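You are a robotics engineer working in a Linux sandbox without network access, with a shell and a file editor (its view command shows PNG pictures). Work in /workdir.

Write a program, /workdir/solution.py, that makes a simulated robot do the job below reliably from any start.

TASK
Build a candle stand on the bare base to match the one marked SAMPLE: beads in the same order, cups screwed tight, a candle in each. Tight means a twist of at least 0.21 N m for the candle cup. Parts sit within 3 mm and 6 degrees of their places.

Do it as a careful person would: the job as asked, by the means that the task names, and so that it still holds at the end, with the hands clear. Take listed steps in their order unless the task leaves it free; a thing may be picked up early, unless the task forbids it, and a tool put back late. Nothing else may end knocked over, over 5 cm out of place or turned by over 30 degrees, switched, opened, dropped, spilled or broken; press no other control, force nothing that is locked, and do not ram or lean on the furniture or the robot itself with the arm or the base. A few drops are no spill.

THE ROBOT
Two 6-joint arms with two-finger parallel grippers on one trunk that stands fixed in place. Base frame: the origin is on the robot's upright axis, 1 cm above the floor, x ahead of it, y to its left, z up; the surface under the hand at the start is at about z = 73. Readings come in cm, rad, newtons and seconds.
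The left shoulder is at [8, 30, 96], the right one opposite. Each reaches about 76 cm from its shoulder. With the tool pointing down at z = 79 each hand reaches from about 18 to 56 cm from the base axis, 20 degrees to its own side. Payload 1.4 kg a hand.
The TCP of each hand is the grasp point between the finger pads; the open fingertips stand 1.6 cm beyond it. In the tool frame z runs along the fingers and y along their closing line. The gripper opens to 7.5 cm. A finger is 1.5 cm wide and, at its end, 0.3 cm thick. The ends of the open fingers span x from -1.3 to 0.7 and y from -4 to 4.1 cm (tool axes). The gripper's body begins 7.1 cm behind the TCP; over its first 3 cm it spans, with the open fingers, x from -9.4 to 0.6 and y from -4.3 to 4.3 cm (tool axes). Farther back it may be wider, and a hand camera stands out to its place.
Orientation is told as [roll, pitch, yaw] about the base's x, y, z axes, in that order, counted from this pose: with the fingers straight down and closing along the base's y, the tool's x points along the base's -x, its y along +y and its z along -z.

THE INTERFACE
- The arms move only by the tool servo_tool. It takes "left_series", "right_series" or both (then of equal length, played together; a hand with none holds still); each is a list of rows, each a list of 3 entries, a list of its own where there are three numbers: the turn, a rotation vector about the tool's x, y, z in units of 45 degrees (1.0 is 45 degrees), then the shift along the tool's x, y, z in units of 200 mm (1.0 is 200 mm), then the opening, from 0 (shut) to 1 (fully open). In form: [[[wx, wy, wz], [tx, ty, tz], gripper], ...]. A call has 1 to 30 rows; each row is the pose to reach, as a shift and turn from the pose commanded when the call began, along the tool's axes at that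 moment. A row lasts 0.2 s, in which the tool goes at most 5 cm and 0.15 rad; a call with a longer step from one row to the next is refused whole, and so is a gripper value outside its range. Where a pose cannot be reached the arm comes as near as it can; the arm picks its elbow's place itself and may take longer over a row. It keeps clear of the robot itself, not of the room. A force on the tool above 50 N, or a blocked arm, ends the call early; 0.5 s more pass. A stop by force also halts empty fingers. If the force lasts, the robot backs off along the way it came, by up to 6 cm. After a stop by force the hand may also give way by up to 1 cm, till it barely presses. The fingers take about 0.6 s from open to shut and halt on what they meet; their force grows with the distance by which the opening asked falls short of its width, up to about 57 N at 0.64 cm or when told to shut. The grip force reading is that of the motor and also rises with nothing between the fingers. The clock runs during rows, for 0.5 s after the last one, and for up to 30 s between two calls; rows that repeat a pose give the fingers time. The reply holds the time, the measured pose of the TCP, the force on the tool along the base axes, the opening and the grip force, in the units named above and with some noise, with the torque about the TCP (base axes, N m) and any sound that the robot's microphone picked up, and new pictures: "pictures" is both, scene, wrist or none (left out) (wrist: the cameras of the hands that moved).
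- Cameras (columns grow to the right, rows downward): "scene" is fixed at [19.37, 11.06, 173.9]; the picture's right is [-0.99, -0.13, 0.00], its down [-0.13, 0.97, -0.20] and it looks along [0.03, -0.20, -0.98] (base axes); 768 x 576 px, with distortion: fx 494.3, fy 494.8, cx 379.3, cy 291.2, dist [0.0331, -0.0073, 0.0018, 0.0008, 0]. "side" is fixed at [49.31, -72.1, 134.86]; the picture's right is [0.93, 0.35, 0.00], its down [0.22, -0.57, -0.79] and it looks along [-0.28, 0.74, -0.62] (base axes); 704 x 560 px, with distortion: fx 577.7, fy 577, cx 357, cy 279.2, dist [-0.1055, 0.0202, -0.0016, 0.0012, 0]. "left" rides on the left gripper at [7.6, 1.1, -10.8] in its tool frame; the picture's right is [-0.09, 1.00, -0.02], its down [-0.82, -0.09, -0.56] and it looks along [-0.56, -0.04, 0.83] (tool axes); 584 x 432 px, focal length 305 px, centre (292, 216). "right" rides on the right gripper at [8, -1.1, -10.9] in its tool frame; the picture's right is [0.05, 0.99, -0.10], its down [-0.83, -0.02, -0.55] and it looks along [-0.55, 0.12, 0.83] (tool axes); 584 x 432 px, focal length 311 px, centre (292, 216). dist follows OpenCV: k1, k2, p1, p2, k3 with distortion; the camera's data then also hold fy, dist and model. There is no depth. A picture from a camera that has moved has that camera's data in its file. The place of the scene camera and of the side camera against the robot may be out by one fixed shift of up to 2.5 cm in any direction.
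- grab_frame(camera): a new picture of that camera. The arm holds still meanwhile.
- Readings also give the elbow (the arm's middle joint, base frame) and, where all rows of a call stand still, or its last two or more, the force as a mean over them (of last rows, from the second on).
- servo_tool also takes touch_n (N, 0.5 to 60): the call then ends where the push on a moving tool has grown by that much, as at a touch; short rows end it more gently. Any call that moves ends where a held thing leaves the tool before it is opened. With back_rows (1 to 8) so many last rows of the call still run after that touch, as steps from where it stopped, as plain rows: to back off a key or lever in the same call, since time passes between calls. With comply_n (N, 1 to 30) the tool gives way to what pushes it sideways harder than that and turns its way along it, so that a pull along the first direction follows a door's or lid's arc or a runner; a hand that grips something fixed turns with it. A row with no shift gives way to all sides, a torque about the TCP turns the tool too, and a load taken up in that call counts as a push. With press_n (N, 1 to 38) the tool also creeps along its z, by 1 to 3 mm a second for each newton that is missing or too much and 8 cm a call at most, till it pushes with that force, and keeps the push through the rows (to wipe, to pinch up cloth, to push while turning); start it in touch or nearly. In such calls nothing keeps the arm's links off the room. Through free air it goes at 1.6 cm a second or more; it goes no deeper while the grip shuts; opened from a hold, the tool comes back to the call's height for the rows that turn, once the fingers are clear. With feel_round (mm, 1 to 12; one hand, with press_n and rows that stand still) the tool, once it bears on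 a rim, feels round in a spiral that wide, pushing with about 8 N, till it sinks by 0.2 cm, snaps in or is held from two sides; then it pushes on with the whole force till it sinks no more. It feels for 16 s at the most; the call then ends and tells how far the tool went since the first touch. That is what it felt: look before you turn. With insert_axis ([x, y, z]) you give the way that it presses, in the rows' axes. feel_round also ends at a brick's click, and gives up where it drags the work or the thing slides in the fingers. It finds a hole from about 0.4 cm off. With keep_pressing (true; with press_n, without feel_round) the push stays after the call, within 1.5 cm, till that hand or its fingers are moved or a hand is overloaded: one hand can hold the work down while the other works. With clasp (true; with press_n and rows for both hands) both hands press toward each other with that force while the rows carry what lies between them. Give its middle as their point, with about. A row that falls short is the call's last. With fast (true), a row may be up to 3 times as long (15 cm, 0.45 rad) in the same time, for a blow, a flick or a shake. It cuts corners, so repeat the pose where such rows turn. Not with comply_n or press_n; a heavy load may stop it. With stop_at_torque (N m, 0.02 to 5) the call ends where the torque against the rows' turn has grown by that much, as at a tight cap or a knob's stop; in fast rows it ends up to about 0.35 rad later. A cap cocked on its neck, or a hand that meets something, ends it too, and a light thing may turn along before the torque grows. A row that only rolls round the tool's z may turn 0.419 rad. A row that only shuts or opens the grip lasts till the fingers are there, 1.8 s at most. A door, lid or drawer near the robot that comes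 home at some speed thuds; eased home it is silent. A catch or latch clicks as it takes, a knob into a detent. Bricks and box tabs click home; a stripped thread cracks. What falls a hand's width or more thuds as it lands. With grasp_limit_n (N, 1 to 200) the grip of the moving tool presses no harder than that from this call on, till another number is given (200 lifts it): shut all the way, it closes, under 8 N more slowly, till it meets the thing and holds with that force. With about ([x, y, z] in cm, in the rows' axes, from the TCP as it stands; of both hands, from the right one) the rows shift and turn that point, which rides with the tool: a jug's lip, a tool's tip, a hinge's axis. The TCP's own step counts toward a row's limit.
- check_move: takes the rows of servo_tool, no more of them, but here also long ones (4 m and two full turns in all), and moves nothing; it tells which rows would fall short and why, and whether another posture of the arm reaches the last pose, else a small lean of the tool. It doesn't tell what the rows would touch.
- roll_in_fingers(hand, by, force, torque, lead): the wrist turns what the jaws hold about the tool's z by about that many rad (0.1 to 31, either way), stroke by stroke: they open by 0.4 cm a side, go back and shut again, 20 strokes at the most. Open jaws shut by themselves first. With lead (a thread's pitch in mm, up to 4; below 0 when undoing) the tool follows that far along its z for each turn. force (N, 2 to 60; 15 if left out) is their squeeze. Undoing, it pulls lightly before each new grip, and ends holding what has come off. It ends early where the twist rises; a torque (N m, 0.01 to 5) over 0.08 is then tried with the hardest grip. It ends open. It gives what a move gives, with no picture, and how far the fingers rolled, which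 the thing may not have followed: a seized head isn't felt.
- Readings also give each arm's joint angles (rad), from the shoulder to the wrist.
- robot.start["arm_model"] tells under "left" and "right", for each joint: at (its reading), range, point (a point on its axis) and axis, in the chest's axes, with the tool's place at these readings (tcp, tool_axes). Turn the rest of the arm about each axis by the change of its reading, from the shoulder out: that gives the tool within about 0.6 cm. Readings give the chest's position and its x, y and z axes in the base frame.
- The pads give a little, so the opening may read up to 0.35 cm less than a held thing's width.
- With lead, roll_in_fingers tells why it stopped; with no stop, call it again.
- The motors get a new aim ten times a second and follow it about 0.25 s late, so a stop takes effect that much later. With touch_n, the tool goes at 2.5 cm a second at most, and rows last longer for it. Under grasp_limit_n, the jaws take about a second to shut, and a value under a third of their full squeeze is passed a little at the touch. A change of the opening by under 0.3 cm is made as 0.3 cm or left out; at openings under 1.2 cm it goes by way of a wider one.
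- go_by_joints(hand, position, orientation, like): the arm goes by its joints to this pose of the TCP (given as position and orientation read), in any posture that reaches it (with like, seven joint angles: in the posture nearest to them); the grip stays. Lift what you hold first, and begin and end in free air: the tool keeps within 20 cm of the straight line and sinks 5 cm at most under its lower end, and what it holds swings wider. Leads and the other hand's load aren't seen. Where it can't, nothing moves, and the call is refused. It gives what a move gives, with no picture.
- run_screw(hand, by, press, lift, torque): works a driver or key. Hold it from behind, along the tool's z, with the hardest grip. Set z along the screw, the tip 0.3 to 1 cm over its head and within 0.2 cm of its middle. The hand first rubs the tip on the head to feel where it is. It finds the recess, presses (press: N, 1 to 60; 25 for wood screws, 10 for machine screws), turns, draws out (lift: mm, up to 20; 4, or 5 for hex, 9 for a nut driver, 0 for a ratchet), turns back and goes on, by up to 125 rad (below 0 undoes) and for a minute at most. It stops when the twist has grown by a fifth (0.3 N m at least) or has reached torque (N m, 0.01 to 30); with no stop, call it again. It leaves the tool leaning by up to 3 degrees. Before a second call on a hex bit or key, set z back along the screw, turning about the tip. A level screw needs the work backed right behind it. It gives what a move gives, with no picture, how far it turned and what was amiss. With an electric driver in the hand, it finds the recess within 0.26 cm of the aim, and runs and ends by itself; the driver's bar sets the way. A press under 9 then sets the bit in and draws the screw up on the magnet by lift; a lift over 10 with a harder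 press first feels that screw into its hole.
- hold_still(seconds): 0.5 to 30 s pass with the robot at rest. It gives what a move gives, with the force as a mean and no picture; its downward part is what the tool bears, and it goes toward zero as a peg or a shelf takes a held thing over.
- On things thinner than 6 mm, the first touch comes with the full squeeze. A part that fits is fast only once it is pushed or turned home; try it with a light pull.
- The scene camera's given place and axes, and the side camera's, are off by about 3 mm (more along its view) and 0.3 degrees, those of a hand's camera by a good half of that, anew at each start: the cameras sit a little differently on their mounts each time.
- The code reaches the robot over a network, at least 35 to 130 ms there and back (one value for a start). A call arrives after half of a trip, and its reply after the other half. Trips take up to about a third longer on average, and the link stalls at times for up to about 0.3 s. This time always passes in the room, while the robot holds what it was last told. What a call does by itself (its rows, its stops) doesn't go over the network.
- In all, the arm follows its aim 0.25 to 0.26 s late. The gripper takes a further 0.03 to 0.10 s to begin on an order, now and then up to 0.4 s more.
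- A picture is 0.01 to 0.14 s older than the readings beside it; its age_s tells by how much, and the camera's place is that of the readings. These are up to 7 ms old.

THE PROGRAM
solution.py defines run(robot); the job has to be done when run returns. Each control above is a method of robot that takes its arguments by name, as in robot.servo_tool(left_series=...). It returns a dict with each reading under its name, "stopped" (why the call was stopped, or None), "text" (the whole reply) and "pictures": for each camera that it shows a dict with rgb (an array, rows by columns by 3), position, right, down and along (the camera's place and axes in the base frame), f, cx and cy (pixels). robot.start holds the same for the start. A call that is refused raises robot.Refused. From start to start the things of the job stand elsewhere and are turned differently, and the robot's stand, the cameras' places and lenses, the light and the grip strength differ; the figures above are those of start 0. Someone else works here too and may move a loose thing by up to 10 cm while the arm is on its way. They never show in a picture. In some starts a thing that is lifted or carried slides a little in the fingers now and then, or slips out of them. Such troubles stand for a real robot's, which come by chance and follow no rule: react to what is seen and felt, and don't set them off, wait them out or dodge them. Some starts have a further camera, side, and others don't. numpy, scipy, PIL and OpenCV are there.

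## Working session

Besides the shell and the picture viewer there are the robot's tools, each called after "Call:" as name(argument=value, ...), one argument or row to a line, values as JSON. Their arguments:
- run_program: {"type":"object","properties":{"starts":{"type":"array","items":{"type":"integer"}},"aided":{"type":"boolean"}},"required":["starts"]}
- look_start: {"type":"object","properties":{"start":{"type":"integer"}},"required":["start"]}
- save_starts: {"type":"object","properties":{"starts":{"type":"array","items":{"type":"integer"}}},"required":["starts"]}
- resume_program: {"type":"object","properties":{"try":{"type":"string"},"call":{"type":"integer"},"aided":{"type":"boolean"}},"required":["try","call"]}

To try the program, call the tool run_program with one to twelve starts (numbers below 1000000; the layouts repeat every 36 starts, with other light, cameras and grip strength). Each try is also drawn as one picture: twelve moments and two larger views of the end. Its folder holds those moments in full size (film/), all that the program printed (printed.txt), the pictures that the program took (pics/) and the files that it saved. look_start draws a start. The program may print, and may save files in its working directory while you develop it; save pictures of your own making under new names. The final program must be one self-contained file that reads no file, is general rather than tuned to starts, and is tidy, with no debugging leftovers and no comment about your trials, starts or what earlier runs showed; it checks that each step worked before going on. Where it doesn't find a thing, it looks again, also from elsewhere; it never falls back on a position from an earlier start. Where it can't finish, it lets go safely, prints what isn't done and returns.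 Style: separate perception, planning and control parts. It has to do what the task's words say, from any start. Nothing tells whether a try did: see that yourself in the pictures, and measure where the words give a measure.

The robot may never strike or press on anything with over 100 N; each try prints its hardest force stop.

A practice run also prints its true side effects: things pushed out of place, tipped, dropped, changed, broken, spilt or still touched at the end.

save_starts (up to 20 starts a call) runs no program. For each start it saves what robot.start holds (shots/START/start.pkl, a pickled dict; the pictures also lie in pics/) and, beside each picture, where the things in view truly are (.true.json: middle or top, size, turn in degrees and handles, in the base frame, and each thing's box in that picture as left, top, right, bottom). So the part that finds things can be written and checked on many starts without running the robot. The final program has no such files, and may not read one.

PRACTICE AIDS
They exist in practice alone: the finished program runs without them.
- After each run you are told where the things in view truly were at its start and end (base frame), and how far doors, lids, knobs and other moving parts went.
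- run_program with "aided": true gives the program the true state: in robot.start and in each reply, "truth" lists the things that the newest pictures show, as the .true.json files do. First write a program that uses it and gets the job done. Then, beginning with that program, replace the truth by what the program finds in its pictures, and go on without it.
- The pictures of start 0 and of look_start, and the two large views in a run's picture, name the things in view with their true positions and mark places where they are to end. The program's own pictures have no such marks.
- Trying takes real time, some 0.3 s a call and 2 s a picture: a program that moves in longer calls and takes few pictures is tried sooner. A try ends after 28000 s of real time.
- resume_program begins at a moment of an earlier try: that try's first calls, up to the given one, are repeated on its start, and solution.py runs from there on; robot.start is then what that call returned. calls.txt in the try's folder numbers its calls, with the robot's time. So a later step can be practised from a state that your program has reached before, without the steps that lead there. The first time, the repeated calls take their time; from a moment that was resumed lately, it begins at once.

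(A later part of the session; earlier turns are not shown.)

```bash
cd /workdir && cat src/c_pictures.py src/d1_calibration.py
```

```text
# ======================================================================================
# Perception
# ======================================================================================


def finger_hulls(opening):
    """Corners, in the tool frame, of convex pieces that cover the fingers and their rail."""
    finger = [(0.7, 0.4, 1.75), (-0.8, 0.4, 1.75), (0.1, 3.4, -5.4), (-7.0, 3.4, -4.6), (0.7, 2.4, -8.0)]
    hulls = [np.array([(x, side * (opening / 2 + y), z) for x, thick, z in finger for y in (-0.12, thick)])
             for side in (-1, 1)]
    return hulls + [np.array(list(itertools.product((0.0, -10.0), (-6.0, 6.0), (-5.7, -9.5))))]


def camera_pose(picture):
    axes = np.array([picture["right"], picture["down"], picture["along"]]).T
    return Pose(Rotation.from_matrix(axes).as_matrix(), np.array(picture["position"], float))


class View:
    """A hand camera's picture. Its pose starts as the told one and is then calibrated."""

    CHANNELS = np.array([[0.35, 0.45, 0.2], [0.9, -0.9, 0.0], [0.4, 0.4, -0.8]], np.float32)

    def __init__(self, picture, hand, mount, joints, opening):
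        self.rgb, self.hand, self.mount, self.joints = picture["rgb"], hand, mount, joints
        self.focal, self.middle = picture["f"], np.array([picture["cx"], picture["cy"]]) - 0.5
        self.pose = camera_pose(picture)
        self.tool = self.true_tool = self.pose @ mount.inverse()
        self.clear = np.zeros(self.rgb.shape[:2], np.uint8)
        self.clear[3:-3, 3:-3] = 1
        for hull in finger_hulls(opening):
            self.cover(self.tool.to_world(hull))

    def cover(self, points):
        """Marks what lies behind the hull of these points as hidden."""
        cv2.fillConvexPoly(self.clear, cv2.convexHull(np.round(self.project(points)).astype(np.int32)), 0)

    def project(self, points):
        local = self.pose.to_local(points)
        return local[..., :2] / np.maximum(local[..., 2:], 1e-3) * self.focal + self.middle

    def on_level(self, pixels, height):
        """Where the rays of these pixels meet a level plane."""
        flat = (np.asarray(pixels) - self.middle) / self.focal
        rays = np.concatenate([flat, np.ones_like(flat[..., :1])], axis=-1) @ self.pose.R.T
        return self.pose.p + rays * (height - self.pose.p[2]) / np.minimum(rays[..., 2:], -0.05)

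    @staticmethod
    def sample(image, pixels):
        flat = np.clip(np.reshape(pixels, (-1, 2)), -9, 9999).astype(np.float32)
        rows = np.resize(flat, (len(flat) // 512 + 1, 512, 2))
        values = cv2.remap(image, rows, None, cv2.INTER_LINEAR).reshape(-1, *image.shape[2:])
        return values[:len(flat)].reshape(np.shape(pixels)[:-1] + image.shape[2:])

    def sees(self, points):
        return self.sample(self.clear, self.project(points)) > 0

    def colours(self, points):
        return self.sample(self.rgb, self.project(points)).astype(float)

    @functools.lru_cache(maxsize=1)
    def gradients(self):
        """Colour gradients (rows, columns, channel) along x and y, in units of a faint edge."""
        image = cv2.GaussianBlur(self.rgb.astype(np.float32) @ self.CHANNELS.T, (0, 0), 0.6)
        light = np.sqrt(cv2.GaussianBlur(image[..., 0], (0, 0), 12) + 15)[..., None]
        gx, gy = (cv2.Scharr(image, -1, *order) / light for order in ((1, 0), (0, 1)))
        faint = 2.2 * np.median(np.hypot(norm(gx), norm(gy))[self.clear > 0])
        return gx / faint, gy / faint

    def edge_field(self):
        """Each pixel's edge direction as a doubled angle, of length 0 (flat) to 1 (clear)."""
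        gx, gy = self.gradients()
        xx, yy, xy = (gx * gx).sum(2), (gy * gy).sum(2), (gx * gy).sum(2)
        return np.dstack([xx - yy, 2 * xy]) * (self.clear / (xx + yy + 1))[..., None]

    def trace(self, outline):
        """An outline's pixels, their normals in the picture and the weights of those in view."""
        pixels = self.project(outline.points)
        along = unit(self.project(outline.points + 0.01 * outline.tangents) - pixels)
        return pixels, along[..., ::-1] * [1, -1], outline.weights * self.sample(self.clear, pixels)

    def edge_quality(self, pixels, normals):
        """Strength of the edges across these normals, and how clear they are (-1 to 1)."""
        gx, gy = (self.sample(g, pixels) for g in self.gradients())
        across = np.sum((gx * normals[..., :1] + gy * normals[..., 1:]) ** 2, axis=-1)
        total = np.sum(gx ** 2 + gy ** 2, axis=-1)
        return np.sqrt(across), (2 * across - total) / (total + 1)

    def best_shift(self, outline, reach):
        """The shift in pixels, within reach, at which the outline lies best on edges."""
        pixels, normals, weights = self.trace(outline)
        steps = np.linspace(-reach, reach, 2 * int(reach / 1.2) + 3)
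        shifts = np.stack(np.meshgrid(steps, steps), axis=-1).reshape(-1, 2)
        shifts = shifts[norm(shifts) <= reach]
        used = weights > 0
        quality = self.edge_quality(pixels[used] + shifts[:, None], normals[used])[1]
        fit = quality @ weights[used] * (1 - 0.1 * (norm(shifts) / reach) ** 2)
        return shifts[np.argmax(fit)]

    def edges_near(self, pixels, normals):
        """Offsets along the normals of the edges close by, with weights (0 where there is none)."""
        offsets = np.arange(-5.0, 5.5)
        strength, quality = self.edge_quality(pixels[:, None] + offsets[:, None] * normals[:, None],
                                              normals[:, None])
        before, here, after = strength[:, :-2], strength[:, 1:-1], strength[:, 2:]
        peak = (here > before) & (here >= after)
        fine = 0.5 * (after - before) / np.maximum(2 * here - before - after, 1e-6)
        share = here / (strength.max(axis=1, keepdims=True) + 1e-6)
        return offsets[1:-1] + peak * fine, peak * np.maximum(quality[:, 1:-1], 0) * np.sqrt(share)


@dataclass
class Match:
    """How an outline came to lie on a picture's edges."""
    change: np.ndarray  # the fitted parameters
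    score: float  # 0 to 1, over what is in view
    seen: float  # share of the outline that is in view
    pixels: np.ndarray  # the edge found for each outline point
    normals: np.ndarray
    weights: np.ndarray


def match_outline(view, outline_at, spreads, reach=0.0):
    """Fits the parameters of outline_at, each expected within its spread, to the picture."""
    spreads = np.asarray(spreads, float)
    change = np.zeros(len(spreads))
    shift = view.best_shift(outline_at(change), reach) if reach else np.zeros(2)
    for width in (1.6, 1.1, 0.8):
        outline = outline_at(change)
        pixels, normals, weights = view.trace(outline)
        slopes = np.stack([np.sum((view.project(outline_at(change + nudge).points) - pixels) * normals, 1)
                           for nudge in np.diag(0.01 * spreads)], axis=1) / 0.01
        offsets, quality = view.edges_near(pixels + shift, normals)
        expected = normals @ shift
        offsets, shift = offsets + expected[:, None], np.zeros(2)
        for _ in range(4):
            votes = quality * np.exp(-0.5 * ((offsets - expected[:, None]) / width) ** 2)
            support = votes.sum(axis=1)
            found = (votes * offsets).sum(axis=1) / (support + 1e-9)
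            trust = 20 * weights * support / (support + 0.15) / width ** 2
            step = np.linalg.solve(slopes.T @ (trust[:, None] * slopes) + np.eye(len(spreads)),
                                   slopes.T @ (trust * found) - change / spreads)
            expected = slopes @ step
        change = change + step * spreads
    support = weights * np.minimum(support, 1)
    return Match(change, support.sum() / (weights.sum() + 1e-9), weights.sum() / (outline.weights.sum() + 1e-9),
                 pixels + found[:, None] * normals, normals, support)


def outline_of(shape, pose, scale, view, count=24):
    return shape.outline(pose.to_local(view.pose.p) / scale, count).placed(pose, scale)


def match_standing(view, shape, foot, scale, reach=0.3):
    """Fits an upright shape whose foot is within reach (cm) of that point. Returns foot and match."""
    def outline_at(change):
        return outline_of(shape, Pose(np.eye(3), foot + change), scale, view)

    match = match_outline(view, outline_at, [reach + 0.3, reach + 0.3, 0.01],
                          reach * view.focal / norm(foot - view.pose.p))
    return foot + match.change, match


def spot_standing(view, shape, level, scale, least=0.33):
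    """Feet of everything in the picture that looks like this shape standing on that level."""
    rows, columns = view.clear.shape
    coarse, fine = (columns // 24, rows // 24), (columns * 2 // 3, rows * 2 // 3)

    def grid(size):
        axes = [(np.arange(n) + 0.5) * full / n - 0.5 for n, full in zip(size, (columns, rows))]
        return np.stack(np.meshgrid(*axes), axis=-1).astype(np.float32)

    top = scale * shape.height
    feet = view.on_level(grid(coarse), level + top) - top * UP
    outline = shape.outline((view.pose.p - feet) / scale, 16)
    pixels, normals, _ = view.trace(Outline(feet[:, :, None] + scale * outline.points,
                                            outline.tangents, outline.weights))
    doubled = 2 * bearing(normals)
    share = outline.weights / outline.weights.sum(axis=-1, keepdims=True)
    template = np.concatenate([pixels - grid(coarse)[:, :, None],
                               heading(doubled)[..., :2] * share[..., None]], axis=-1).astype(np.float32)
    edges, anchors, score = cv2.GaussianBlur(view.edge_field(), (0, 0), 0.7), grid(fine), 0
    for k in range(template.shape[2]):
        layer = cv2.resize(template[:, :, k], fine)
        met = cv2.remap(edges, anchors + layer[..., :2], None, cv2.INTER_LINEAR)
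        score = score + met[..., 0] * layer[..., 2] + met[..., 1] * layer[..., 3]
    peaks = (score > least) & (score == ndimage.maximum_filter(score, 11))
    feet = view.on_level(anchors[peaks][np.argsort(-score[peaks])], level + top) - top * UP
    return feet[unit(view.pose.p - feet)[:, 2] > 0.45][:16]
@dataclass(eq=False)
class Spot:
    """Where a thing stands on the table for as long as it isn't moved."""
    xy: np.ndarray
    yaw: float = 0.0


@dataclass
class Sighting:
    """Points of a thing, and where one picture shows them along normals scaled by 1 / error."""
    spot: Spot
    points: np.ndarray
    pixels: np.ndarray
    normals: np.ndarray


class Calibration:
    """Adjusts the arms' errors, the table's height, the things' size and their spots together.

    An arm's errors are, six each: joint offsets, joint sag per N m, the camera's seat on its
    bracket and the shoulder's seat on the trunk. Each picture adds some play in the joints.
    """

    ERROR_SPREADS = np.r_[np.array([1, 1, 1, 2, 2, 2.5, 0.01, 0.2, 0.3, 2, 2, 2]) * DEG,
                          [0.25 * DEG] * 3, 0.2, 0.2, 0.3, np.array([0.4, 1, 0.4]) * DEG, [0.15] * 3]
    PLAY = np.array([0.15, 0.08, 0.08, 0.1, 0.12, 0.12]) * DEG

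    def __init__(self, chains, table):
        self.chains = chains
        self.errors = {hand: np.zeros(24) for hand in HANDS}
        self.table, self.scale = table, 1.0
        self.sightings, self.play = {}, {}

    def frame(self, spot):
        return Pose(turn(spot.yaw * UP), np.r_[spot.xy, self.table])

    def _arm(self, hand, told, q, play):
        chain, errors = self.chains[hand], self.errors[hand]
        torques = chain.gravity_torques(q)
        bent, axes, points = chain.forward(q + errors[:6] + errors[6:12] * torques + play)
        seat = turn(errors[18:21])
        seat = Pose(seat, errors[21:] + chain.shoulder - seat @ chain.shoulder)
        return seat @ bent @ chain.forward(q)[0].inverse() @ told, axes, points, torques

    def true_pose(self, hand, told):
        """Where the tool is when the motors tell this pose."""
        return self._arm(hand, told, self.chains[hand].inverse(told)[0], 0.0)[0]

    def told_pose(self, hand, true):
        """What the motors tell when the tool is at this pose."""
        told = true
        for _ in range(3):
            told = told @ self.true_pose(hand, told).inverse() @ true
        return told

    def aim(self, view):
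        """Corrects a view's pose. Returns how the camera turns and shifts with each error."""
        errors = self.errors[view.hand]
        tool, axes, points, torques = self._arm(view.hand, view.tool, view.joints, self.play.get(view, 0.0))
        view.true_tool, view.pose = tool, tool @ view.mount @ Pose(turn(errors[12:15]), errors[15:18])
        joints = np.hstack([axes, np.cross(axes, view.pose.p - points)]).T
        lever = np.cross(np.eye(3), view.pose.p - self.chains[view.hand].shoulder).T
        return np.hstack([joints, joints * torques, np.kron(np.eye(2), view.pose.R),
                          np.block([[np.eye(3), np.zeros((3, 3))], [lever, np.eye(3)]])])

    def note(self, view, sighting):
        others = [s for s in self.sightings.get(view, []) if s.spot is not sighting.spot]
        self.sightings[view] = others + [sighting]

    def forget(self, view):
        self.sightings.pop(view, None)
        self.play.pop(view, None)

    def note_point(self, view, spot, point, pixel, error=0.4):
        self.note(view, Sighting(spot, np.array([point] * 2), np.array([pixel] * 2), np.eye(2) / error))

    def _linearise(self, view, sighting):
        """A sighting's misfits, and their slopes by the camera's pose and by the world's values."""
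        frame = self.frame(sighting.spot)
        arms = self.scale * sighting.points @ frame.R.T
        local = view.pose.to_local(frame.p + arms)
        misfit = np.sum((view.project(frame.p + arms) - sighting.pixels) * sighting.normals, axis=1)
        depth = -np.sum(sighting.normals * local[:, :2], axis=1) / local[:, 2]
        slope = (np.c_[sighting.normals, depth] * view.focal / local[:, 2:]) @ view.pose.R.T
        weight = 1 / np.sqrt(1 + np.mean(misfit ** 2) / np.mean(norm(sighting.normals) ** 2))
        camera = np.c_[np.cross(slope, frame.p + arms - view.pose.p), -slope]
        world = np.c_[slope[:, 2], np.sum(slope * arms, 1) / self.scale, slope[:, :2], np.cross(arms, slope)[:, 2]]
        return weight * misfit, weight * camera, weight * world

    def adjust(self, rounds=2):
        """Gauss-Newton steps over all sightings, with each picture's play eliminated first."""
        spots = list(dict.fromkeys(s.spot for seen in self.sightings.values() for s in seen))
        column = {spot: 50 + 3 * k for k, spot in enumerate(spots)}
        spreads = np.r_[self.ERROR_SPREADS, self.ERROR_SPREADS, 3.0, 0.04, [10.0] * 3 * len(spots)]
        for _ in range(rounds):
            values = np.r_[self.errors["left"], self.errors["right"], 0.0, self.scale - 1, [0.0] * 3 * len(spots)]
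            normal, pull, eliminated = np.diag(spreads ** -2.0), values / spreads ** 2, []
            for view, seen in self.sightings.items():
                by_errors, blocks = self.aim(view), []
                for sighting in seen:
                    misfit, camera, world = self._linearise(view, sighting)
                    rows = np.zeros((len(misfit), len(spreads)))
                    rows[:, 24 * HANDS.index(view.hand) + np.arange(24)] = camera @ by_errors
                    rows[:, np.r_[48, 49, column[sighting.spot] + np.arange(3)]] = world
                    blocks.append((misfit, rows, camera @ by_errors[:, :6]))
                misfit, rows, by_play = (np.concatenate(block) for block in zip(*blocks))
                misfit = misfit - by_play @ self.play.get(view, np.zeros(6))
                absorb = np.linalg.solve(by_play.T @ by_play + np.diag(self.PLAY ** -2), by_play.T)
                kept = rows - by_play @ (absorb @ rows)
                normal, pull = normal + kept.T @ rows, pull + kept.T @ misfit
                eliminated.append((view, absorb @ misfit, absorb @ rows))
            step = -np.linalg.solve(normal, pull)
            for k, hand in enumerate(HANDS):
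                self.errors[hand] += step[24 * k:24 * k + 24]
            self.table, self.scale = self.table + step[48], self.scale + step[49]
            for spot, k in column.items():
                spot.xy, spot.yaw = spot.xy + step[k:k + 2], spot.yaw + step[k + 2]
            for view, offset, slopes in eliminated:
                self.play[view] = -offset - slopes @ step
        for view in self.sightings:
            self.aim(view)
```

```bash
cd /workdir && cat src/d2_scene.py
```

```text
class TableMap:
    """The table from above, put together from many views, in logs of the wood's own colour."""

    CELL = 0.3
    CORNER = np.array([8.0, -55.0])
    SIZE = (290, 430)

    def __init__(self, views, level, on_table):
        """on_table holds points that are known to lie over the table."""
        self.cells = self.CORNER + self.CELL * np.moveaxis(np.indices(self.SIZE), 0, -1)
        known = np.zeros(self.SIZE, np.uint8)
        cv2.fillConvexPoly(known, cv2.convexHull(self.index(on_table)[:, ::-1].astype(np.int32)), 1)
        points = np.dstack([self.cells, np.full(self.SIZE, level)])
        layers = []
        for view in views:
            seen = view.sees(points) & (unit(view.pose.p - points)[..., 2] > 0.4)
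            if np.sum(seen * known) > 300:
                tones = np.log(view.colours(points) + 6).astype(np.float32)
                tones -= np.percentile(tones[seen * known > 0], 60, axis=0)
                layers.append(np.where(seen[..., None], tones, np.inf))
        layers = np.sort(layers, axis=0)
        count = np.isfinite(layers[..., 0]).sum(axis=0)
        tones = np.take_along_axis(layers, (count // 2)[None, :, :, None], axis=0)[0]
        tones[count == 0] = 0
        self.beyond = self.CELL * ndimage.distance_transform_edt(known == 0)
        self.wood = woodness(tones) * (count > 0)
        self.dark = np.clip(-tones[..., 0] / 0.5, 0, 1) * (1 - self.wood)
        self.white = np.clip(tones[..., 2] / 0.4, 0, 1) * (1 - self.wood)

    def index(self, points):
        return (np.asarray(points)[..., :2] - self.CORNER) / self.CELL

    def at(self, layer, points):
        return View.sample(layer, self.index(points)[..., ::-1])

    def find_plates(self, labelled, away_from=None):
        """The likeliest spots of a dark plate with wood round it, with or without a white label."""
        def mean(layer, region):
            return cv2.filter2D(layer, -1, region / region.sum(), borderType=cv2.BORDER_CONSTANT)

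        offsets = self.CELL * np.moveaxis(np.mgrid[-47:48, -47:48], 0, -1)
        allowed = plate_distance(away_from, self.cells) > 3 if away_from else 1
        best, yaws = np.zeros(self.SIZE), np.zeros(self.SIZE)
        for yaw in np.arange(0, 360 if labelled else 180, 4) * DEG:
            x, y = np.moveaxis(offsets @ turn(yaw * UP)[:2, :2], -1, 0)
            out = np.maximum(np.abs(x) - PLATE[0], np.abs(y) - PLATE[1])
            plain = ~((np.abs(x) < 5.5) & (y > 1.5) & labelled)
            score = mean(self.dark, plain & (out < 0)) * mean(self.wood, plain & (out > 0) & (out < 1.8)) * allowed
            if labelled:
                score *= mean(self.white, (np.abs(x) < 4.5) & (np.abs(y - 4.2) < 1.5))
            yaws[score > best] = yaw
            best = np.maximum(best, score)
        peaks = (best > max(0.2, 0.65 * best.max())) & (best == ndimage.maximum_filter(best, 31))
        log('plate', labelled, best[peaks])  #DBG
        return [Spot(xy, yaw) for xy, yaw in zip(self.cells[peaks], yaws[peaks])]

    def clutter(self, explained):
        """Posts (x, y, radius, height) for pale things that aren't explained; wide ones count as tall."""
        mask = ndimage.binary_opening((self.white > 0.5) & ~explained, iterations=2)
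        mask = ndimage.binary_fill_holes(ndimage.binary_closing(mask, iterations=5))
        depth = self.CELL * ndimage.distance_transform_edt(mask)
        deepest = ndimage.maximum_filter(depth, 5)[::5, ::5]
        used = (depth[::5, ::5] > 0) & (deepest < 7)
        return np.c_[self.cells[::5, ::5][used], np.full(used.sum(), 1.1), 4 + 4 * deepest[used]]


def woodness(tones):
    """1 for the wood's own colour, in light or in shade, down to 0 for any other."""
    light = tones.mean(axis=-1)
    return np.exp(-(norm(tones - light[..., None]) / 0.18) ** 2 - (light / 0.8) ** 2)


def plate_distance(spot, points):
    """How far points lie outside a stand's plate."""
    local = (np.asarray(points)[..., :2] - spot.xy) @ turn(spot.yaw * UP)[:2, :2]
    return norm(np.maximum(np.abs(local) - PLATE[:2], 0))


@dataclass(eq=False)
class Part:
    """A loose part on the table."""
    kind: str
    spot: Spot
    score: float = 1.0

    @property
    def shape(self):
        return SHAPES[self.kind]


def cluster(points, radius):
    """Lists of the indices of points that lie together."""
    labels = fclusterdata(points, radius, "distance", method="average") if len(points) > 1 else [1] * len(points)
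    return [np.flatnonzero(np.equal(labels, label)) for label in np.unique(labels)]


def bead_tint(view, centre, stacked):
    """A bead's colour as log r/g and log g/b, or None where the view doesn't show it."""
    rises = (0.0, 0.25) if stacked else (0.3, 0.55, 0.8)
    around = heading(bearing(view.pose.p - centre) + np.linspace(-0.7, 0.7, 7))
    points = np.array([centre + np.sqrt(1.9 - rise ** 2) * around + rise * UP for rise in rises])
    if not view.sees(points).all() or (stacked and unit(view.pose.p - centre)[2] > 0.72):
        return None
    return -np.diff(np.median(np.log(view.colours(points).reshape(-1, 3) + 4), axis=0))


def bead_kinds(views, centres, stacked=False):
    """The kind of each bead (None if unseen), allowing for a colour cast that they share."""
    seen = [[tint for view in views if (tint := bead_tint(view, centre, stacked)) is not None]
            for centre in centres]
    tints = {k: np.median(each, axis=0) for k, each in enumerate(seen) if each}
    cast, kinds = np.zeros(2), {}
    for _ in range(3):
        kinds = {k: min(BEAD_TINTS, key=lambda kind: norm(tint - cast - BEAD_TINTS[kind]))
                 for k, tint in tints.items()}
        cast = np.median([cast] + [tint - BEAD_TINTS[kinds[k]] for k, tint in tints.items()], axis=0)
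    return [kinds.get(k) for k in range(len(centres))]


class Scene:
    """What is known of the table: the loose parts, the base with its stacks, and the sample."""

    def __init__(self, chains, table):
        self.calibration = Calibration(chains, table)
        self.parts, self.stacks = [], [[] for _ in ROD_BEADS]
        self.base = self.sample = self.map = self.clutter = self.room = None
        self.on_table, self.recent = [], []

    @property
    def table(self):
        return self.calibration.table

    @property
    def scale(self):
        return self.calibration.scale

    def foot(self, spot):
        return np.r_[spot.xy, self.table]

    def on_stand(self, spot, points):
        return self.calibration.frame(spot).to_world(self.scale * np.asarray(points))

    def _spot_tops(self, views, shape, least):
        """(view, pixel of the top's middle) of all that looks like the shape."""
        found = []
        for view in views:
            for foot in spot_standing(view, shape, self.table, self.scale):
                foot, match = match_standing(view, shape, foot, self.scale)
                if match.score > least and match.seen > 0.8:
                    found.append((view, view.project(foot + self.scale * shape.height * UP)))
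        return found

    def calibrate(self, views):
        """A first calibration from the beads, which are told apart ever more finely."""
        tops, top = self._spot_tops(views, ROUND_BEAD, 0.42), ROUND_BEAD.height
        for radius, hands_apart in ((2.5, 99), (2.0, 99), (2.0, 0), (1.0, 0)):
            places = np.array([np.r_[view.on_level(pixel, self.table + top)[:2],
                                     hands_apart * HANDS.index(view.hand)] for view, pixel in tops])
            self.calibration.sightings = {}
            for members in cluster(places, radius):
                spot = Spot(places[members, :2].mean(axis=0))
                for k in members if len(members) > 1 else ():
                    self.calibration.note_point(tops[k][0], spot, top * UP, tops[k][1])
            self.calibration.adjust(5)
            for view in views:
                self.calibration.aim(view)
        self.calibration.sightings = {}

    def sight_part(self, view, part, reach=0.3, keep=True):
        """How well the view shows the part at its spot, or None if that is out of sight."""
        foot, top = self.foot(part.spot), part.shape.height * UP
        if not view.sees(foot + top) or unit(view.pose.p - foot)[2] < 0.4:
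            return None
        found, match = match_standing(view, part.shape, foot, self.scale, reach)
        if match.seen < 0.75:
            return None
        score = match.score if norm(found - foot) < reach + 0.15 else 0.0
        if keep and score > 0.4:
            error = 0.4 if part.kind in BEAD_TINTS else 0.7
            self.calibration.note_point(view, part.spot, top, view.project(found + self.scale * top), error)
        return score

    def sight_stand(self, view, spot, stacks, reach=0.3):
        """How well the view shows a stand at its spot, or None if that is out of sight."""
        frame = self.calibration.frame(spot)
        outline = stand_outline(stacks, frame.to_local(view.pose.p) / self.scale)

        def outline_at(change):
            return outline.placed(Pose(turn(change[3] * UP) @ frame.R, frame.p + change[:3]),
                                  self.scale + change[4])

        if view.trace(outline_at(np.zeros(5)))[2].sum() < 0.6:
            return None
        match = match_outline(view, outline_at, [reach + 0.2, reach + 0.2, 0.2, 0.05 * reach, 0.03 * reach],
                              reach * view.focal / norm(frame.p - view.pose.p))
        if match.score > 0.35:
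            used = match.weights > 0.3 * outline.weights
            normals = match.normals[used] * 2.5 * np.sqrt(match.weights[used, None])
            self.calibration.note(view, Sighting(spot, outline.points[used], match.pixels[used], normals))
        return match.score

    def _find_parts(self, views):
        """All upright parts that the views agree on, the clearest first."""
        rated = []
        for kind in ("pearl", "cup", "candle"):
            height = self.table + self.scale * SHAPES[kind].height
            places = np.array([view.on_level(pixel, height)[:2]
                               for view, pixel in self._spot_tops(views, SHAPES[kind], 0.33)])
            rated += [Part(kind, Spot(np.median(places[members], axis=0))) for members in cluster(places, 0.7)]
        scores = [[self.sight_part(view, part, 0.15, keep=False) for part in rated] for view in views]
        for part, column in zip(rated, zip(*scores)):
            column = [score for score in column if score is not None]
            part.score = (sum(column) + 0.2) / (len(column) + 1)
        parts = []
        for part in sorted(rated, key=lambda part: -part.score):
            if part.score > 0.24 and all(norm(part.spot.xy - other.spot.xy) > 2.5 for other in parts):
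                parts.append(part)
        beads = [part for part in parts if part.kind in BEAD_TINTS]
        centres = [self.foot(bead.spot) + ROUND_BEAD.height / 2 * UP for bead in beads]
        for bead, kind in zip(beads, bead_kinds(views, centres)):
            bead.kind = kind
        return [part for part in parts if part.kind]

    def search_stand(self, views, spot, stacks, reach=1.25, step=0.25):
        """The score and the spot, near a rough one, at which a stand's edges fit the views best."""
        steps = np.arange(-reach, reach + step / 2, step)
        shifts = np.array([(x, y, 0.0) for x in steps for y in steps])
        swings = np.linspace(-0.085, 0.085, 2 * int(0.7 * reach / step) + 1) * reach
        scores, total = np.zeros((len(swings), len(shifts))), 0.1 * len(views)
        frame = self.calibration.frame(spot)
        for view in views:
            outline, edges = stand_outline(stacks, frame.to_local(view.pose.p) / self.scale), None
            for k, swing in enumerate(swings):
                placed = outline.placed(Pose(turn(swing * UP) @ frame.R, frame.p), self.scale)
                _, normals, weights = view.trace(placed)
                if weights.sum() > 0.6:
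                    edges = view.edge_field() if edges is None else edges
                    met = view.sample(edges, view.project(placed.points[weights > 0] + shifts[:, None]))
                    wanted = heading(2 * bearing(normals))[:, :2] * weights[:, None]
                    scores[k] += np.einsum("spk,pk->s", met, wanted[weights > 0])
                    total += weights.sum() / len(swings)
        k, n = np.unravel_index(scores.argmax(), scores.shape)
        if len(views) > 1: log('stand %.2f' % (scores.max() / total))  #DBG
        return scores.max() / total, Spot(spot.xy + shifts[n, :2], spot.yaw + swings[k])

    def _find_stand(self, views, stacks, labelled, away_from=None):
        rated = [self.search_stand(views, spot, stacks) for spot in self.map.find_plates(labelled, away_from)]
        score, spot = max(rated, key=lambda pair: pair[0], default=(0, None))
        if score < 0.25:
            return None
        for reach in (0.8, 0.3):
            for view in views:
                self.sight_stand(view, spot, stacks, reach)
            self.calibration.adjust()
        return spot

    def survey(self, views):
        """Finds the parts, the base, the sample and the clutter anew."""
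        self.parts = self._find_parts(views)
        for view, part in itertools.product(views, self.parts):
            self.sight_part(view, part)
        self.on_table += [part.spot.xy for part in self.parts if part.score > 0.42]
        self.map = TableMap(views, self.table + PLATE[2], np.array(self.on_table))
        full = [["pearl"] * count + ["cup", "candle"] for count in ROD_BEADS]
        self.sample = self._find_stand(views, full, labelled=True)
        self.base = self._find_stand(views, self.stacks, labelled=False, away_from=self.sample)
        if not (self.sample and self.base):
            return
        self.parts = [part for part in self.parts
                      if min(plate_distance(stand, part.spot.xy) for stand in (self.sample, self.base)) > 0.8]
        movable = plate_distance(self.base, self.map.cells) < 2
        for part in self.parts:
            movable |= norm(self.map.cells - part.spot.xy) < (4.5 if part.kind == "candle" else 3.2)
        self.clutter = self.map.clutter(movable | (plate_distance(self.sample, self.map.cells) < 4))
        wood = cv2.GaussianBlur(self.map.wood, (0, 0), 1.5)
        bare = np.where(self.map.beyond < 2, movable | (wood > 0.4), (wood > 0.65) & (self.map.beyond < 14))
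        bare |= plate_distance(self.base, self.map.cells) < 1.5
        self.room = self.map.CELL * ndimage.distance_transform_edt(bare).astype(np.float32)

    def read_sample(self, views):
        """The kinds of beads on each of the sample's rods, from the bottom up."""
        seats = [seat_of(rod, level) for rod, count in enumerate(ROD_BEADS) for level in range(count)]
        kinds = iter(bead_kinds(views, self.on_stand(self.sample, seats + ROUND_BEAD.height / 2 * UP), True))
        return [[next(kinds) for _ in range(count)] for count in ROD_BEADS]

    def update(self, view, base_shift=0.0):
        """Takes in a new view of the things that are known. Returns how well each one showed.

        base_shift tells how far a touch may have moved the base.
        """
        self.calibration.aim(view)
        if base_shift:
            score, spot = self.search_stand([view], self.base, self.stacks, base_shift, 0.1)
            self.base = spot if score > 0.15 else self.base
        scores = {part: self.sight_part(view, part, 0.6) for part in self.parts}
        if self.base:
            scores[self.base] = self.sight_stand(view, self.base, self.stacks, 0.2 if base_shift else 0.5)
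        self.recent.append(view)
        if len(self.recent) > 20:
            self.calibration.forget(self.recent.pop(0))
        self.calibration.adjust()
        return scores

    def posts(self, leave_out=()):
        """Everything that stands on the table, as upright posts (x, y, radius, top)."""
        posts = [np.r_[part.spot.xy, self.scale * part.shape.radius, self.scale * part.shape.height]
                 for part in self.parts if part not in leave_out]
        plate = [(x, y, 1.5, PLATE[2]) for x in np.linspace(-10.4, 10.4, 10) for y in (-2.6, 0, 2.6)]
        stands = {self.sample: plate + [(x, 4.6, 2.2, 3.5) for x in (-3.5, 0, 3.5)]
                  + [(x, 0, 2.2, tip + 7.5) for x, tip in zip(ROD_FEET[:, 0], ROD_TIPS)]}
        if self.base and self.base not in leave_out:
            stands[self.base] = list(plate)
            for rod in set(range(len(ROD_BEADS))) - set(leave_out):
                stands[self.base].append((ROD_FEET[rod, 0], 0, 0.7, ROD_TIPS[rod]))
                stands[self.base] += [(ROD_FEET[rod, 0], 0, SHAPES[kind].radius, seat_of(rod, level)[2] + SHAPES[kind].height)
                                      for level, kind in enumerate(self.stacks[rod])]
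        for spot, local in stands.items():
            posts += [np.r_[self.on_stand(spot, (x, y, 0))[:2], self.scale * radius, self.scale * top]
                      for x, y, radius, top in local]
        return np.vstack([posts, self.clutter]) + [0, 0, 0, self.table]
```

```bash
cd /workdir && cat src/e_planning.py src/f_motion.py
```

```text
# ======================================================================================
# Planning
# ======================================================================================

BUILD_REACH = 47.0  # how far from its shoulder a hand takes a part with the fingers straight down
ROD_REACH = (46.0, 43.0, 46.0)  # the same for the work on each rod
NEAREST = 17.0
LONGEST_PASS = 6.6  # how far a bead can be led down a rod before the rod's tip nears the gripper's body

# height of the grip on the part, and how far beyond the TCP that point lies between the pads
GRIP_POINTS = {"crystal": (1.06, 0.9), "pearl": (1.06, 0.9), "metal": (1.06, 0.9),
               "cup": (1.8, 0.6), "candle": (4.5, 0.4), "base": (ROD_TIPS[1] - 2.2, 0.4)}
SQUEEZES = {"crystal": 25, "pearl": 25, "metal": 25, "cup": 25, "candle": 20}  # N


@functools.lru_cache(maxsize=8)
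def finger_balls(opening):
    """Points (x, y, z, radius 0) on the fingers, in the tool frame."""
    profile = ((1.6, -0.6), (0.6, -1.2), (-0.4, -2.0), (-1.5, -3.0), (-2.6, -4.0), (-4.3, -6.5), (-5.4, -10.0))
    return np.array([(x, side * (opening / 2 + y), z, 0.0) for z, back in profile
                     for x in np.linspace(back, 0.55, int(2.6 - 0.7 * back))
                     for y in (0.0, 0.3 + 0.38 * (1.6 - z)) for side in (-1, 1)])


def body_balls(mount):
    """Balls (x, y, z, radius) round the gripper's body, its camera and the wrist, in the tool frame."""
    balls = [(x, y, -7.6, 2.0) for x in (-0.8, -3.2, -5.6, -8.0) for y in (-3.4, 0.0, 3.4)]
    balls += [(-4.4, 0.0, z, 3.6) for z in (-11.0, -14.0, -17.0)] + [(x, 0.0, -12.4, 1.0) for x in (1.0, 3.0, 5.0)]
    return np.array(balls + [np.r_[mount.to_world([x, 0.0, -1.2]), 1.55] for x in (-0.9, 0.9)])


def load_balls(kind, scale):
    """Balls round a carried thing, in its own frame."""
    if kind == "base":
        return scale * np.array([(x, y, 0.8, 0.8) for x in np.linspace(-11, 11, 12) for y in np.linspace(-3.3, 3.3, 4)])
    shape = SHAPES[kind]
    rim = shape.radius * heading(np.arange(8) * np.pi / 4)
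    return scale * np.array([(x, y, z, 0.0) for x, y, _ in rim for z in (0.0, shape.height)])


def gap_to_posts(balls, posts):
    """The least distance between any ball and any post."""
    near = np.all((posts[:, :2] > balls[:, :2].min(0) - 9) & (posts[:, :2] < balls[:, :2].max(0) + 9), axis=1)
    if not near.any():
        return 9.0
    beside = cdist(balls[:, :2], posts[near, :2]) - posts[near, 2]
    above = balls[:, 2:3] - posts[near, 3]
    gaps = np.hypot(np.maximum(beside, 0), np.maximum(above, 0)) + np.minimum(np.maximum(beside, above), 0)
    return np.min(gaps - balls[:, 3:])


@dataclass
class Load:
    """What a hand holds, and its pose in the tool frame."""
    kind: str
    pose: Pose


class ArmPlanner:
    """Chooses poses and routes for one arm. Poses are true ones unless they are called told."""

    def __init__(self, hand, scene, mount):
        self.hand, self.scene = hand, scene
        self.chain = scene.calibration.chains[hand]
        self.body = body_balls(mount)
        self.outward = 1 if hand == "left" else -1

    def told(self, pose):
        return self.scene.calibration.told_pose(self.hand, pose)

    def distance(self, points):
        return norm(np.asarray(points)[..., :2] - self.chain.shoulder[:2])

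    def azimuth(self, point):
        return bearing(np.asarray(point)[:2] - self.chain.shoulder[:2])

    def polar(self, azimuth, distance, height, lean=0, yaw=0):
        """A pose told from the shoulder; its angles are degrees away from the other arm."""
        azimuth, yaw = self.outward * DEG * np.array([azimuth, azimuth + yaw])
        place = self.chain.shoulder * [1, 1, 0] + distance * heading(azimuth) + height * UP
        return Pose(attitude(yaw, lean * DEG, azimuth), place)

    def reaches(self, pose, rise=0.0):
        """Whether the arm gets to the pose, and to that much above it."""
        if self.chain.inverse(pose)[1] < -2.5:
            return False
        told = self.told(pose)
        return (self.chain.reaches(told, 0.25) and self.chain.reaches(told.shifted(rise * UP), 0.2)
                and self.gap_to_trunk(told) > 0.8)

    def gap_to_trunk(self, told):
        """How far the hand stays from the arm's own foot and from the shelf that it stands on."""
        balls = np.vstack([self.body, finger_balls(6.0)])
        points = told.to_world(balls[:, :3]) - self.chain.shoulder
        shelf = np.maximum(points[:, 0] - 10.3, points[:, 2] + 10.0)
        return np.min(np.minimum(shelf, norm(points[:, :2]) - 7.0) - balls[:, 3])

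    def drawn_in(self, told):
        """The told pose, brought toward the shoulder as far as the arm needs."""
        inward = -heading(self.azimuth(told.p))
        for pull in np.arange(0, 15, 0.25):
            if self.chain.reaches(told.shifted(pull * inward), 0.1, 0.01):
                return told.shifted(pull * inward)
        return told

    def swing(self, start, goal, step=3.5):
        """Poses, a row apart, along an arc about the shoulder."""
        axis = self.chain.shoulder * [1, 1, 0]
        ends = []
        for pose in (start, goal):
            back = turn(-self.azimuth(pose.p) * UP)
            ends.append(np.r_[self.azimuth(pose.p), turn_vector(back @ pose.R @ TOOL_DOWN), back @ (pose.p - axis)])
        change = ends[1] - ends[0]
        length = np.hypot(change[0] * max(ends[0][4], ends[1][4]), norm(change[4:]))
        count = int(max(length / step, (abs(change[0]) + norm(change[1:4])) / 0.125)) + 1
        return [Pose(turn(v[0] * UP), axis) @ Pose(turn(v[1:4]) @ TOOL_DOWN, v[4:])
                for v in np.linspace(*ends, count + 1)[1:]]

    def clearance(self, poses, opening, posts, load=None):
        """The least room that the arm and its load have at these poses."""
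        on_tool = [self.body, finger_balls(opening)]
        if load:
            balls = load_balls(load.kind, self.scene.scale)
            on_tool.append(np.c_[load.pose.to_world(balls[:, :3]), balls[:, 3]])
        on_tool, least = np.vstack(on_tool), 9.0
        for pose in poses:
            joints = self.chain.forward(self.chain.inverse(pose)[0])[2]
            links = np.vstack([np.linspace(joints[2], joints[3], 7), joints[4]])
            balls = np.vstack([np.c_[pose.to_world(on_tool[:, :3]), on_tool[:, 3]], np.c_[links, np.full(8, 4.0)]])
            over_table = np.min((balls[:, 2] - balls[:, 3])[:len(self.body)]) - self.scene.table
            least = min(least, gap_to_posts(balls, posts), over_table + 0.4)
        return least

    def route(self, start, goal, opening, load=None):
        """The two ends of the lowest swing from over the start to over the goal that is clear."""
        posts, rated = self.scene.posts(), []
        for height in np.arange(min(start.p[2], goal.p[2], self.scene.table + 27), self.scene.table + 28, 1.5):
            ends = [self.drawn_in(pose.shifted(max(height - pose.p[2], 0) * UP)) for pose in (start, goal)]
            rated.append((self.clearance([ends[0]] + self.swing(*ends, step=2.0), opening, posts, load), ends))
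            if rated[-1][0] > 1.8:
                break
        return max(rated, key=lambda pair: pair[0])[1]

    def outlook(self, point, height=20.0):
        """A pose from which the camera has a point of the table well in view."""
        azimuth = self.azimuth(point)
        for lean, short in ((0, 5), (0, 9), (10, 12), (18, 16), (18, 22), (18, 30)):
            distance = max(self.distance(point) - short, 20)
            pose = self.polar(self.outward * azimuth / DEG, distance, self.scene.table + height, lean)
            if self.reaches(pose, rise=1.0):
                break
        return pose

    def grip_pose(self, kind, foot, yaw, lean):
        height, depth = GRIP_POINTS[kind]
        axes = attitude(yaw, lean)
        return Pose(axes, foot + self.scene.scale * height * UP - axes @ [-0.1, 0.0, depth])

    def grasps(self, kind, foot, opening, posts, leans):
        """Poses from which an upright thing can be taken, the best first."""
        rated = []
        for lean in leans:
            for yaw in np.arange(-105, 106, 15) if lean < 15 else np.arange(-50, 51, 10):
                pose = self.grip_pose(kind, foot, self.azimuth(foot) + yaw * DEG, lean * DEG)
                if self.reaches(pose, rise=2.0):
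                    room = self.clearance([pose, pose.shifted(2.5 * UP)], opening, posts)
                    if room > 0.25:
                        rated.append((lean / 10 + abs(yaw) / 100 - 3 * min(room, 1.2), room, pose))
            if any(room > 0.9 for _, room, _ in rated):
                break
        return [pose for _, _, pose in sorted(rated, key=lambda entry: entry[0])]

    def placings(self, load, foot, yaws):
        """Tool poses, by the yaw from the azimuth in degrees, that stand the load upright on foot."""
        up = load.pose.R[:, 2]
        ahead = unit(np.cross([0.0, 1.0, 0.0], up))
        level = np.array([ahead, np.cross(up, ahead), up])
        axes = {yaw: turn((self.azimuth(foot) + yaw * DEG) * UP) @ level for yaw in yaws}
        return {yaw: Pose(R, foot - R @ load.pose.p) for yaw, R in axes.items()}

    def placing(self, load, foot, opening, posts, rise=2.0):
        """The best tool pose that stands the load upright on foot, or None."""
        rated = [(min(self.clearance([pose, pose.shifted(rise * UP)], opening, posts), 1.8) - abs(yaw) / 200, pose)
                 for yaw, pose in self.placings(load, foot, np.arange(-105, 106, 15)).items()
                 if self.reaches(pose, rise)]
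        room, pose = max(rated, key=lambda pair: pair[0], default=(0, None))
        return pose if room > 0.1 else None

    def _room_on_rod(self, load, rod, yaws):
        """The hand's room at each yaw while it sets the load on a rod; below 0 if out of reach."""
        scene, level = self.scene, len(self.scene.stacks[rod])
        mouth, seat = scene.on_stand(scene.base, [mouth_of(rod, level), seat_of(rod, level)])
        way, posts = min(mouth[2] - seat[2], LONGEST_PASS), scene.posts([rod])
        posts = posts[posts[:, 3] > scene.table + 1.1 * PLATE[2]]
        opening, rooms = opening_for(load.kind, scene.scale), []
        for pose in self.placings(load, mouth, yaws).values():
            within = self.reaches(pose, 0.5 if load.kind == "cup" else 2.5)
            rooms.append(self.clearance([pose, pose.shifted(-way * UP)], opening, posts) if within else -9.0)
        return np.array(rooms)

    def stacking_yaw(self, load, rod):
        yaws = np.arange(-90, 91, 15)
        return yaws[np.argmax(np.minimum(self._room_on_rod(load, rod, yaws), 2.0) - np.abs(yaws) / 100)]

    def stroke_range(self, load, rod):
        """The first and last yaw of the longest turn that the hand can give a cup."""
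        yaws = np.arange(100, -101, -10)
        runs = ndimage.label(self._room_on_rod(load, rod, yaws) > 1.0)[0]
        longest = yaws[runs == 1 + np.argmax(np.bincount(runs, minlength=2)[1:])]
        return (longest[0], longest[-1]) if len(longest) > 4 else None


def opening_for(kind, scale):
    """The opening at which the fingers pass round a thing."""
    return 3.0 if kind == "base" else 2 * scale * SHAPES[kind].radius + 1.9


def plan_grasp(planner, part, leans=(0,)):
    scene = planner.scene
    return next(iter(planner.grasps(part.kind, scene.foot(part.spot), opening_for(part.kind, scene.scale),
                                    scene.posts([part]), leans)), None)


def free_places(builder, helper, part, keep_off=None):
    """Points on the bare table where the builder can take a part from above, the best first."""
    scene = builder.scene
    cells, room = scene.map.cells[::4, ::4].reshape(-1, 2), scene.room[::4, ::4].ravel()
    usable = (room > 3.0) & (builder.distance(cells) < BUILD_REACH - 1.5) & (builder.distance(cells) > NEAREST)
    if keep_off:
        usable &= plate_distance(keep_off, cells) > 4.5
    cells, posts = cells[usable], scene.posts([part])
    space = np.min(cdist(cells, posts[:, :2]) - posts[:, 2] - 0.15 * (posts[:, 3] - scene.table), axis=1)
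    cost = (norm(cells - part.spot.xy) + 1.5 * np.maximum(helper.distance(cells) - 50, 0)
            - 8 * np.minimum(space, 5.0) - 3 * np.minimum(room[usable], 6.0))
    order = np.argsort(cost)
    return [np.r_[xy, scene.table] for xy in cells[order][space[order] > 2.8]]


def plan_fetch(planners, builder, part, keep_off=None):
    """(hand, grasp, place) to bring a part where the builder can take it from above, or None."""
    scene = builder.scene
    opening, posts = opening_for(part.kind, scene.scale), scene.posts([part])
    helpers = sorted(planners.values(), key=lambda each: each.distance(part.spot.xy) - 4 * (each is builder))
    leans = (0, 10, -12, -25, 20, 28, 35, 42, 48, 53, 57)
    for helper, first in itertools.product(helpers, (0, 4, 6)):
        grasp = plan_grasp(helper, part, leans[first:])
        if grasp is None:
            continue
        load = Load(part.kind, grasp.inverse() @ Pose(np.eye(3), scene.foot(part.spot)))
        within = (place for place in free_places(builder, helper, part, keep_off)
                  if helper.chain.inverse(helper.placings(load, place, [0])[0])[1] > 1.0)
        for place in itertools.islice(within, 12):
            if helper.placing(load, place, opening, posts) and builder.grasps(part.kind, place, opening, posts, [0]):
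                return helper.hand, grasp, place
    return None


def rods_in_reach(planner, spot, spare=0.0):
    distances = planner.distance(planner.scene.on_stand(spot, ROD_FEET))
    return np.all((distances < np.array(ROD_REACH) - spare) & (distances > NEAREST + 4 + spare))


def base_sites(planners):
    """(builder, spot) for the places at which the base can be worked on, the best first."""
    scene = planners["left"].scene
    rim = plate_outline().points[::4, :2]
    parts = np.array([part.spot.xy for part in scene.parts]).reshape(-1, 2)
    cells, rated = scene.map.cells[::4, ::4].reshape(-1, 2), []
    for planner in planners.values():
        fetching = 1.5 * np.sum(planner.distance(parts) > BUILD_REACH)
        if rods_in_reach(planner, scene.base):
            rated.append((fetching - 100, planner, scene.base))
        for swing, xy in itertools.product(np.arange(-70, 71, 10), cells[np.abs(planner.distance(cells) - 34) < 8]):
            spot = Spot(xy, scene.base.yaw + swing * DEG)
            if not rods_in_reach(planner, spot, 1.5):
                continue
            room = scene.map.at(scene.room, xy + rim @ turn(spot.yaw * UP)[:2, :2].T).min()
            if room > 0.6:
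                gaps = plate_distance(spot, parts)
                crowding = 25 * np.sum(gaps < 3.3) + 2 * np.sum(np.clip(5.5 - gaps, 0, 2.2))
                rated.append((fetching + crowding + 0.5 * norm(xy - scene.base.xy) + abs(swing) / 10
                              - 2 * min(room, 3), planner, spot))
    return [entry[1:] for entry in sorted(rated, key=lambda entry: entry[0])]


def plan_base_move(planners, site):
    """(hand, grasp on the middle rod) from which a hand can set the base on the site, or None."""
    scene = planners["left"].scene
    start, end = scene.calibration.frame(scene.base), scene.calibration.frame(site)
    for lean, planner in itertools.product((0, 10, 20, 28, 35, 42, 48), planners.values()):
        for grasp in planner.grasps("base", start.p, opening_for("base", 1), scene.posts([1]), [lean]):
            if planner.reaches(end @ start.inverse() @ grasp, rise=4.0):
                return planner.hand, grasp
    return None
# ======================================================================================
# Control
# ======================================================================================


class Setback(Exception):
    """A step did not work out."""


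class Body:
    """The robot's controls and its latest readings. Poses are as the motors tell them."""

    MOST_ROWS = 30

    def __init__(self, robot):
        self.robot = robot
        self.reading = dict(robot.start)
        chest = Pose(np.array(self.reading["chest axes"]).T, np.array(self.reading["chest position"]))
        self.chains = {hand: Chain(robot.start["arm_model"][hand], chest) for hand in HANDS}
        self.command = {hand: self.pose(hand) for hand in HANDS}
        self.opening = {hand: self.width(hand) for hand in HANDS}
        self.mounts = {hand: self.pose(hand).inverse() @ camera_pose(robot.start["pictures"][hand])
                       for hand in HANDS}

    def pose(self, hand):
        axes = Rotation.from_euler("xyz", self.reading[f"{hand}_orientation"]).as_matrix()
        return Pose(axes @ TOOL_DOWN, np.array(self.reading[f"{hand}_position"], float))

    def joints(self, hand):
        return np.array(self.reading[f"{hand}_joint angles"])[JOINTS]

    def width(self, hand):
        return self.reading[f"{hand}_grip_width"]

    def twist(self, hand):
        """Torque on the tool about the vertical."""
        return self.reading[f"{hand}_wrist_torque"][2]

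    def follow(self, hand, poses, opening=None, **options):
        """Commands one pose each 0.2 s. Returns why the robot stopped early, or None."""
        if opening is not None:
            self.opening[hand] = opening
        jaws = float(np.clip(self.opening[hand] / FULL_OPENING, 0, 1))
        for first in range(0, len(poses), self.MOST_ROWS):
            batch = poses[first:first + self.MOST_ROWS]
            steps = [self.command[hand].inverse() @ pose for pose in batch]
            rows = [[(turn_vector(step.R) / (45 * DEG)).tolist(), (step.p / 20).tolist(), jaws]
                    for step in steps]
            reply = self.robot.servo_tool(**{f"{hand}_series": rows}, **options)
            self.reading.update(reply)
            if reply["stopped"] or "out of reach" in reply["text"]:
                self.command[hand] = self.pose(hand)
                return reply["stopped"] or "the arm fell short"
            self.command[hand] = batch[-1]
        return None

    def picture(self, hand):
        return self.robot.grab_frame(camera=hand)["pictures"][hand]
```

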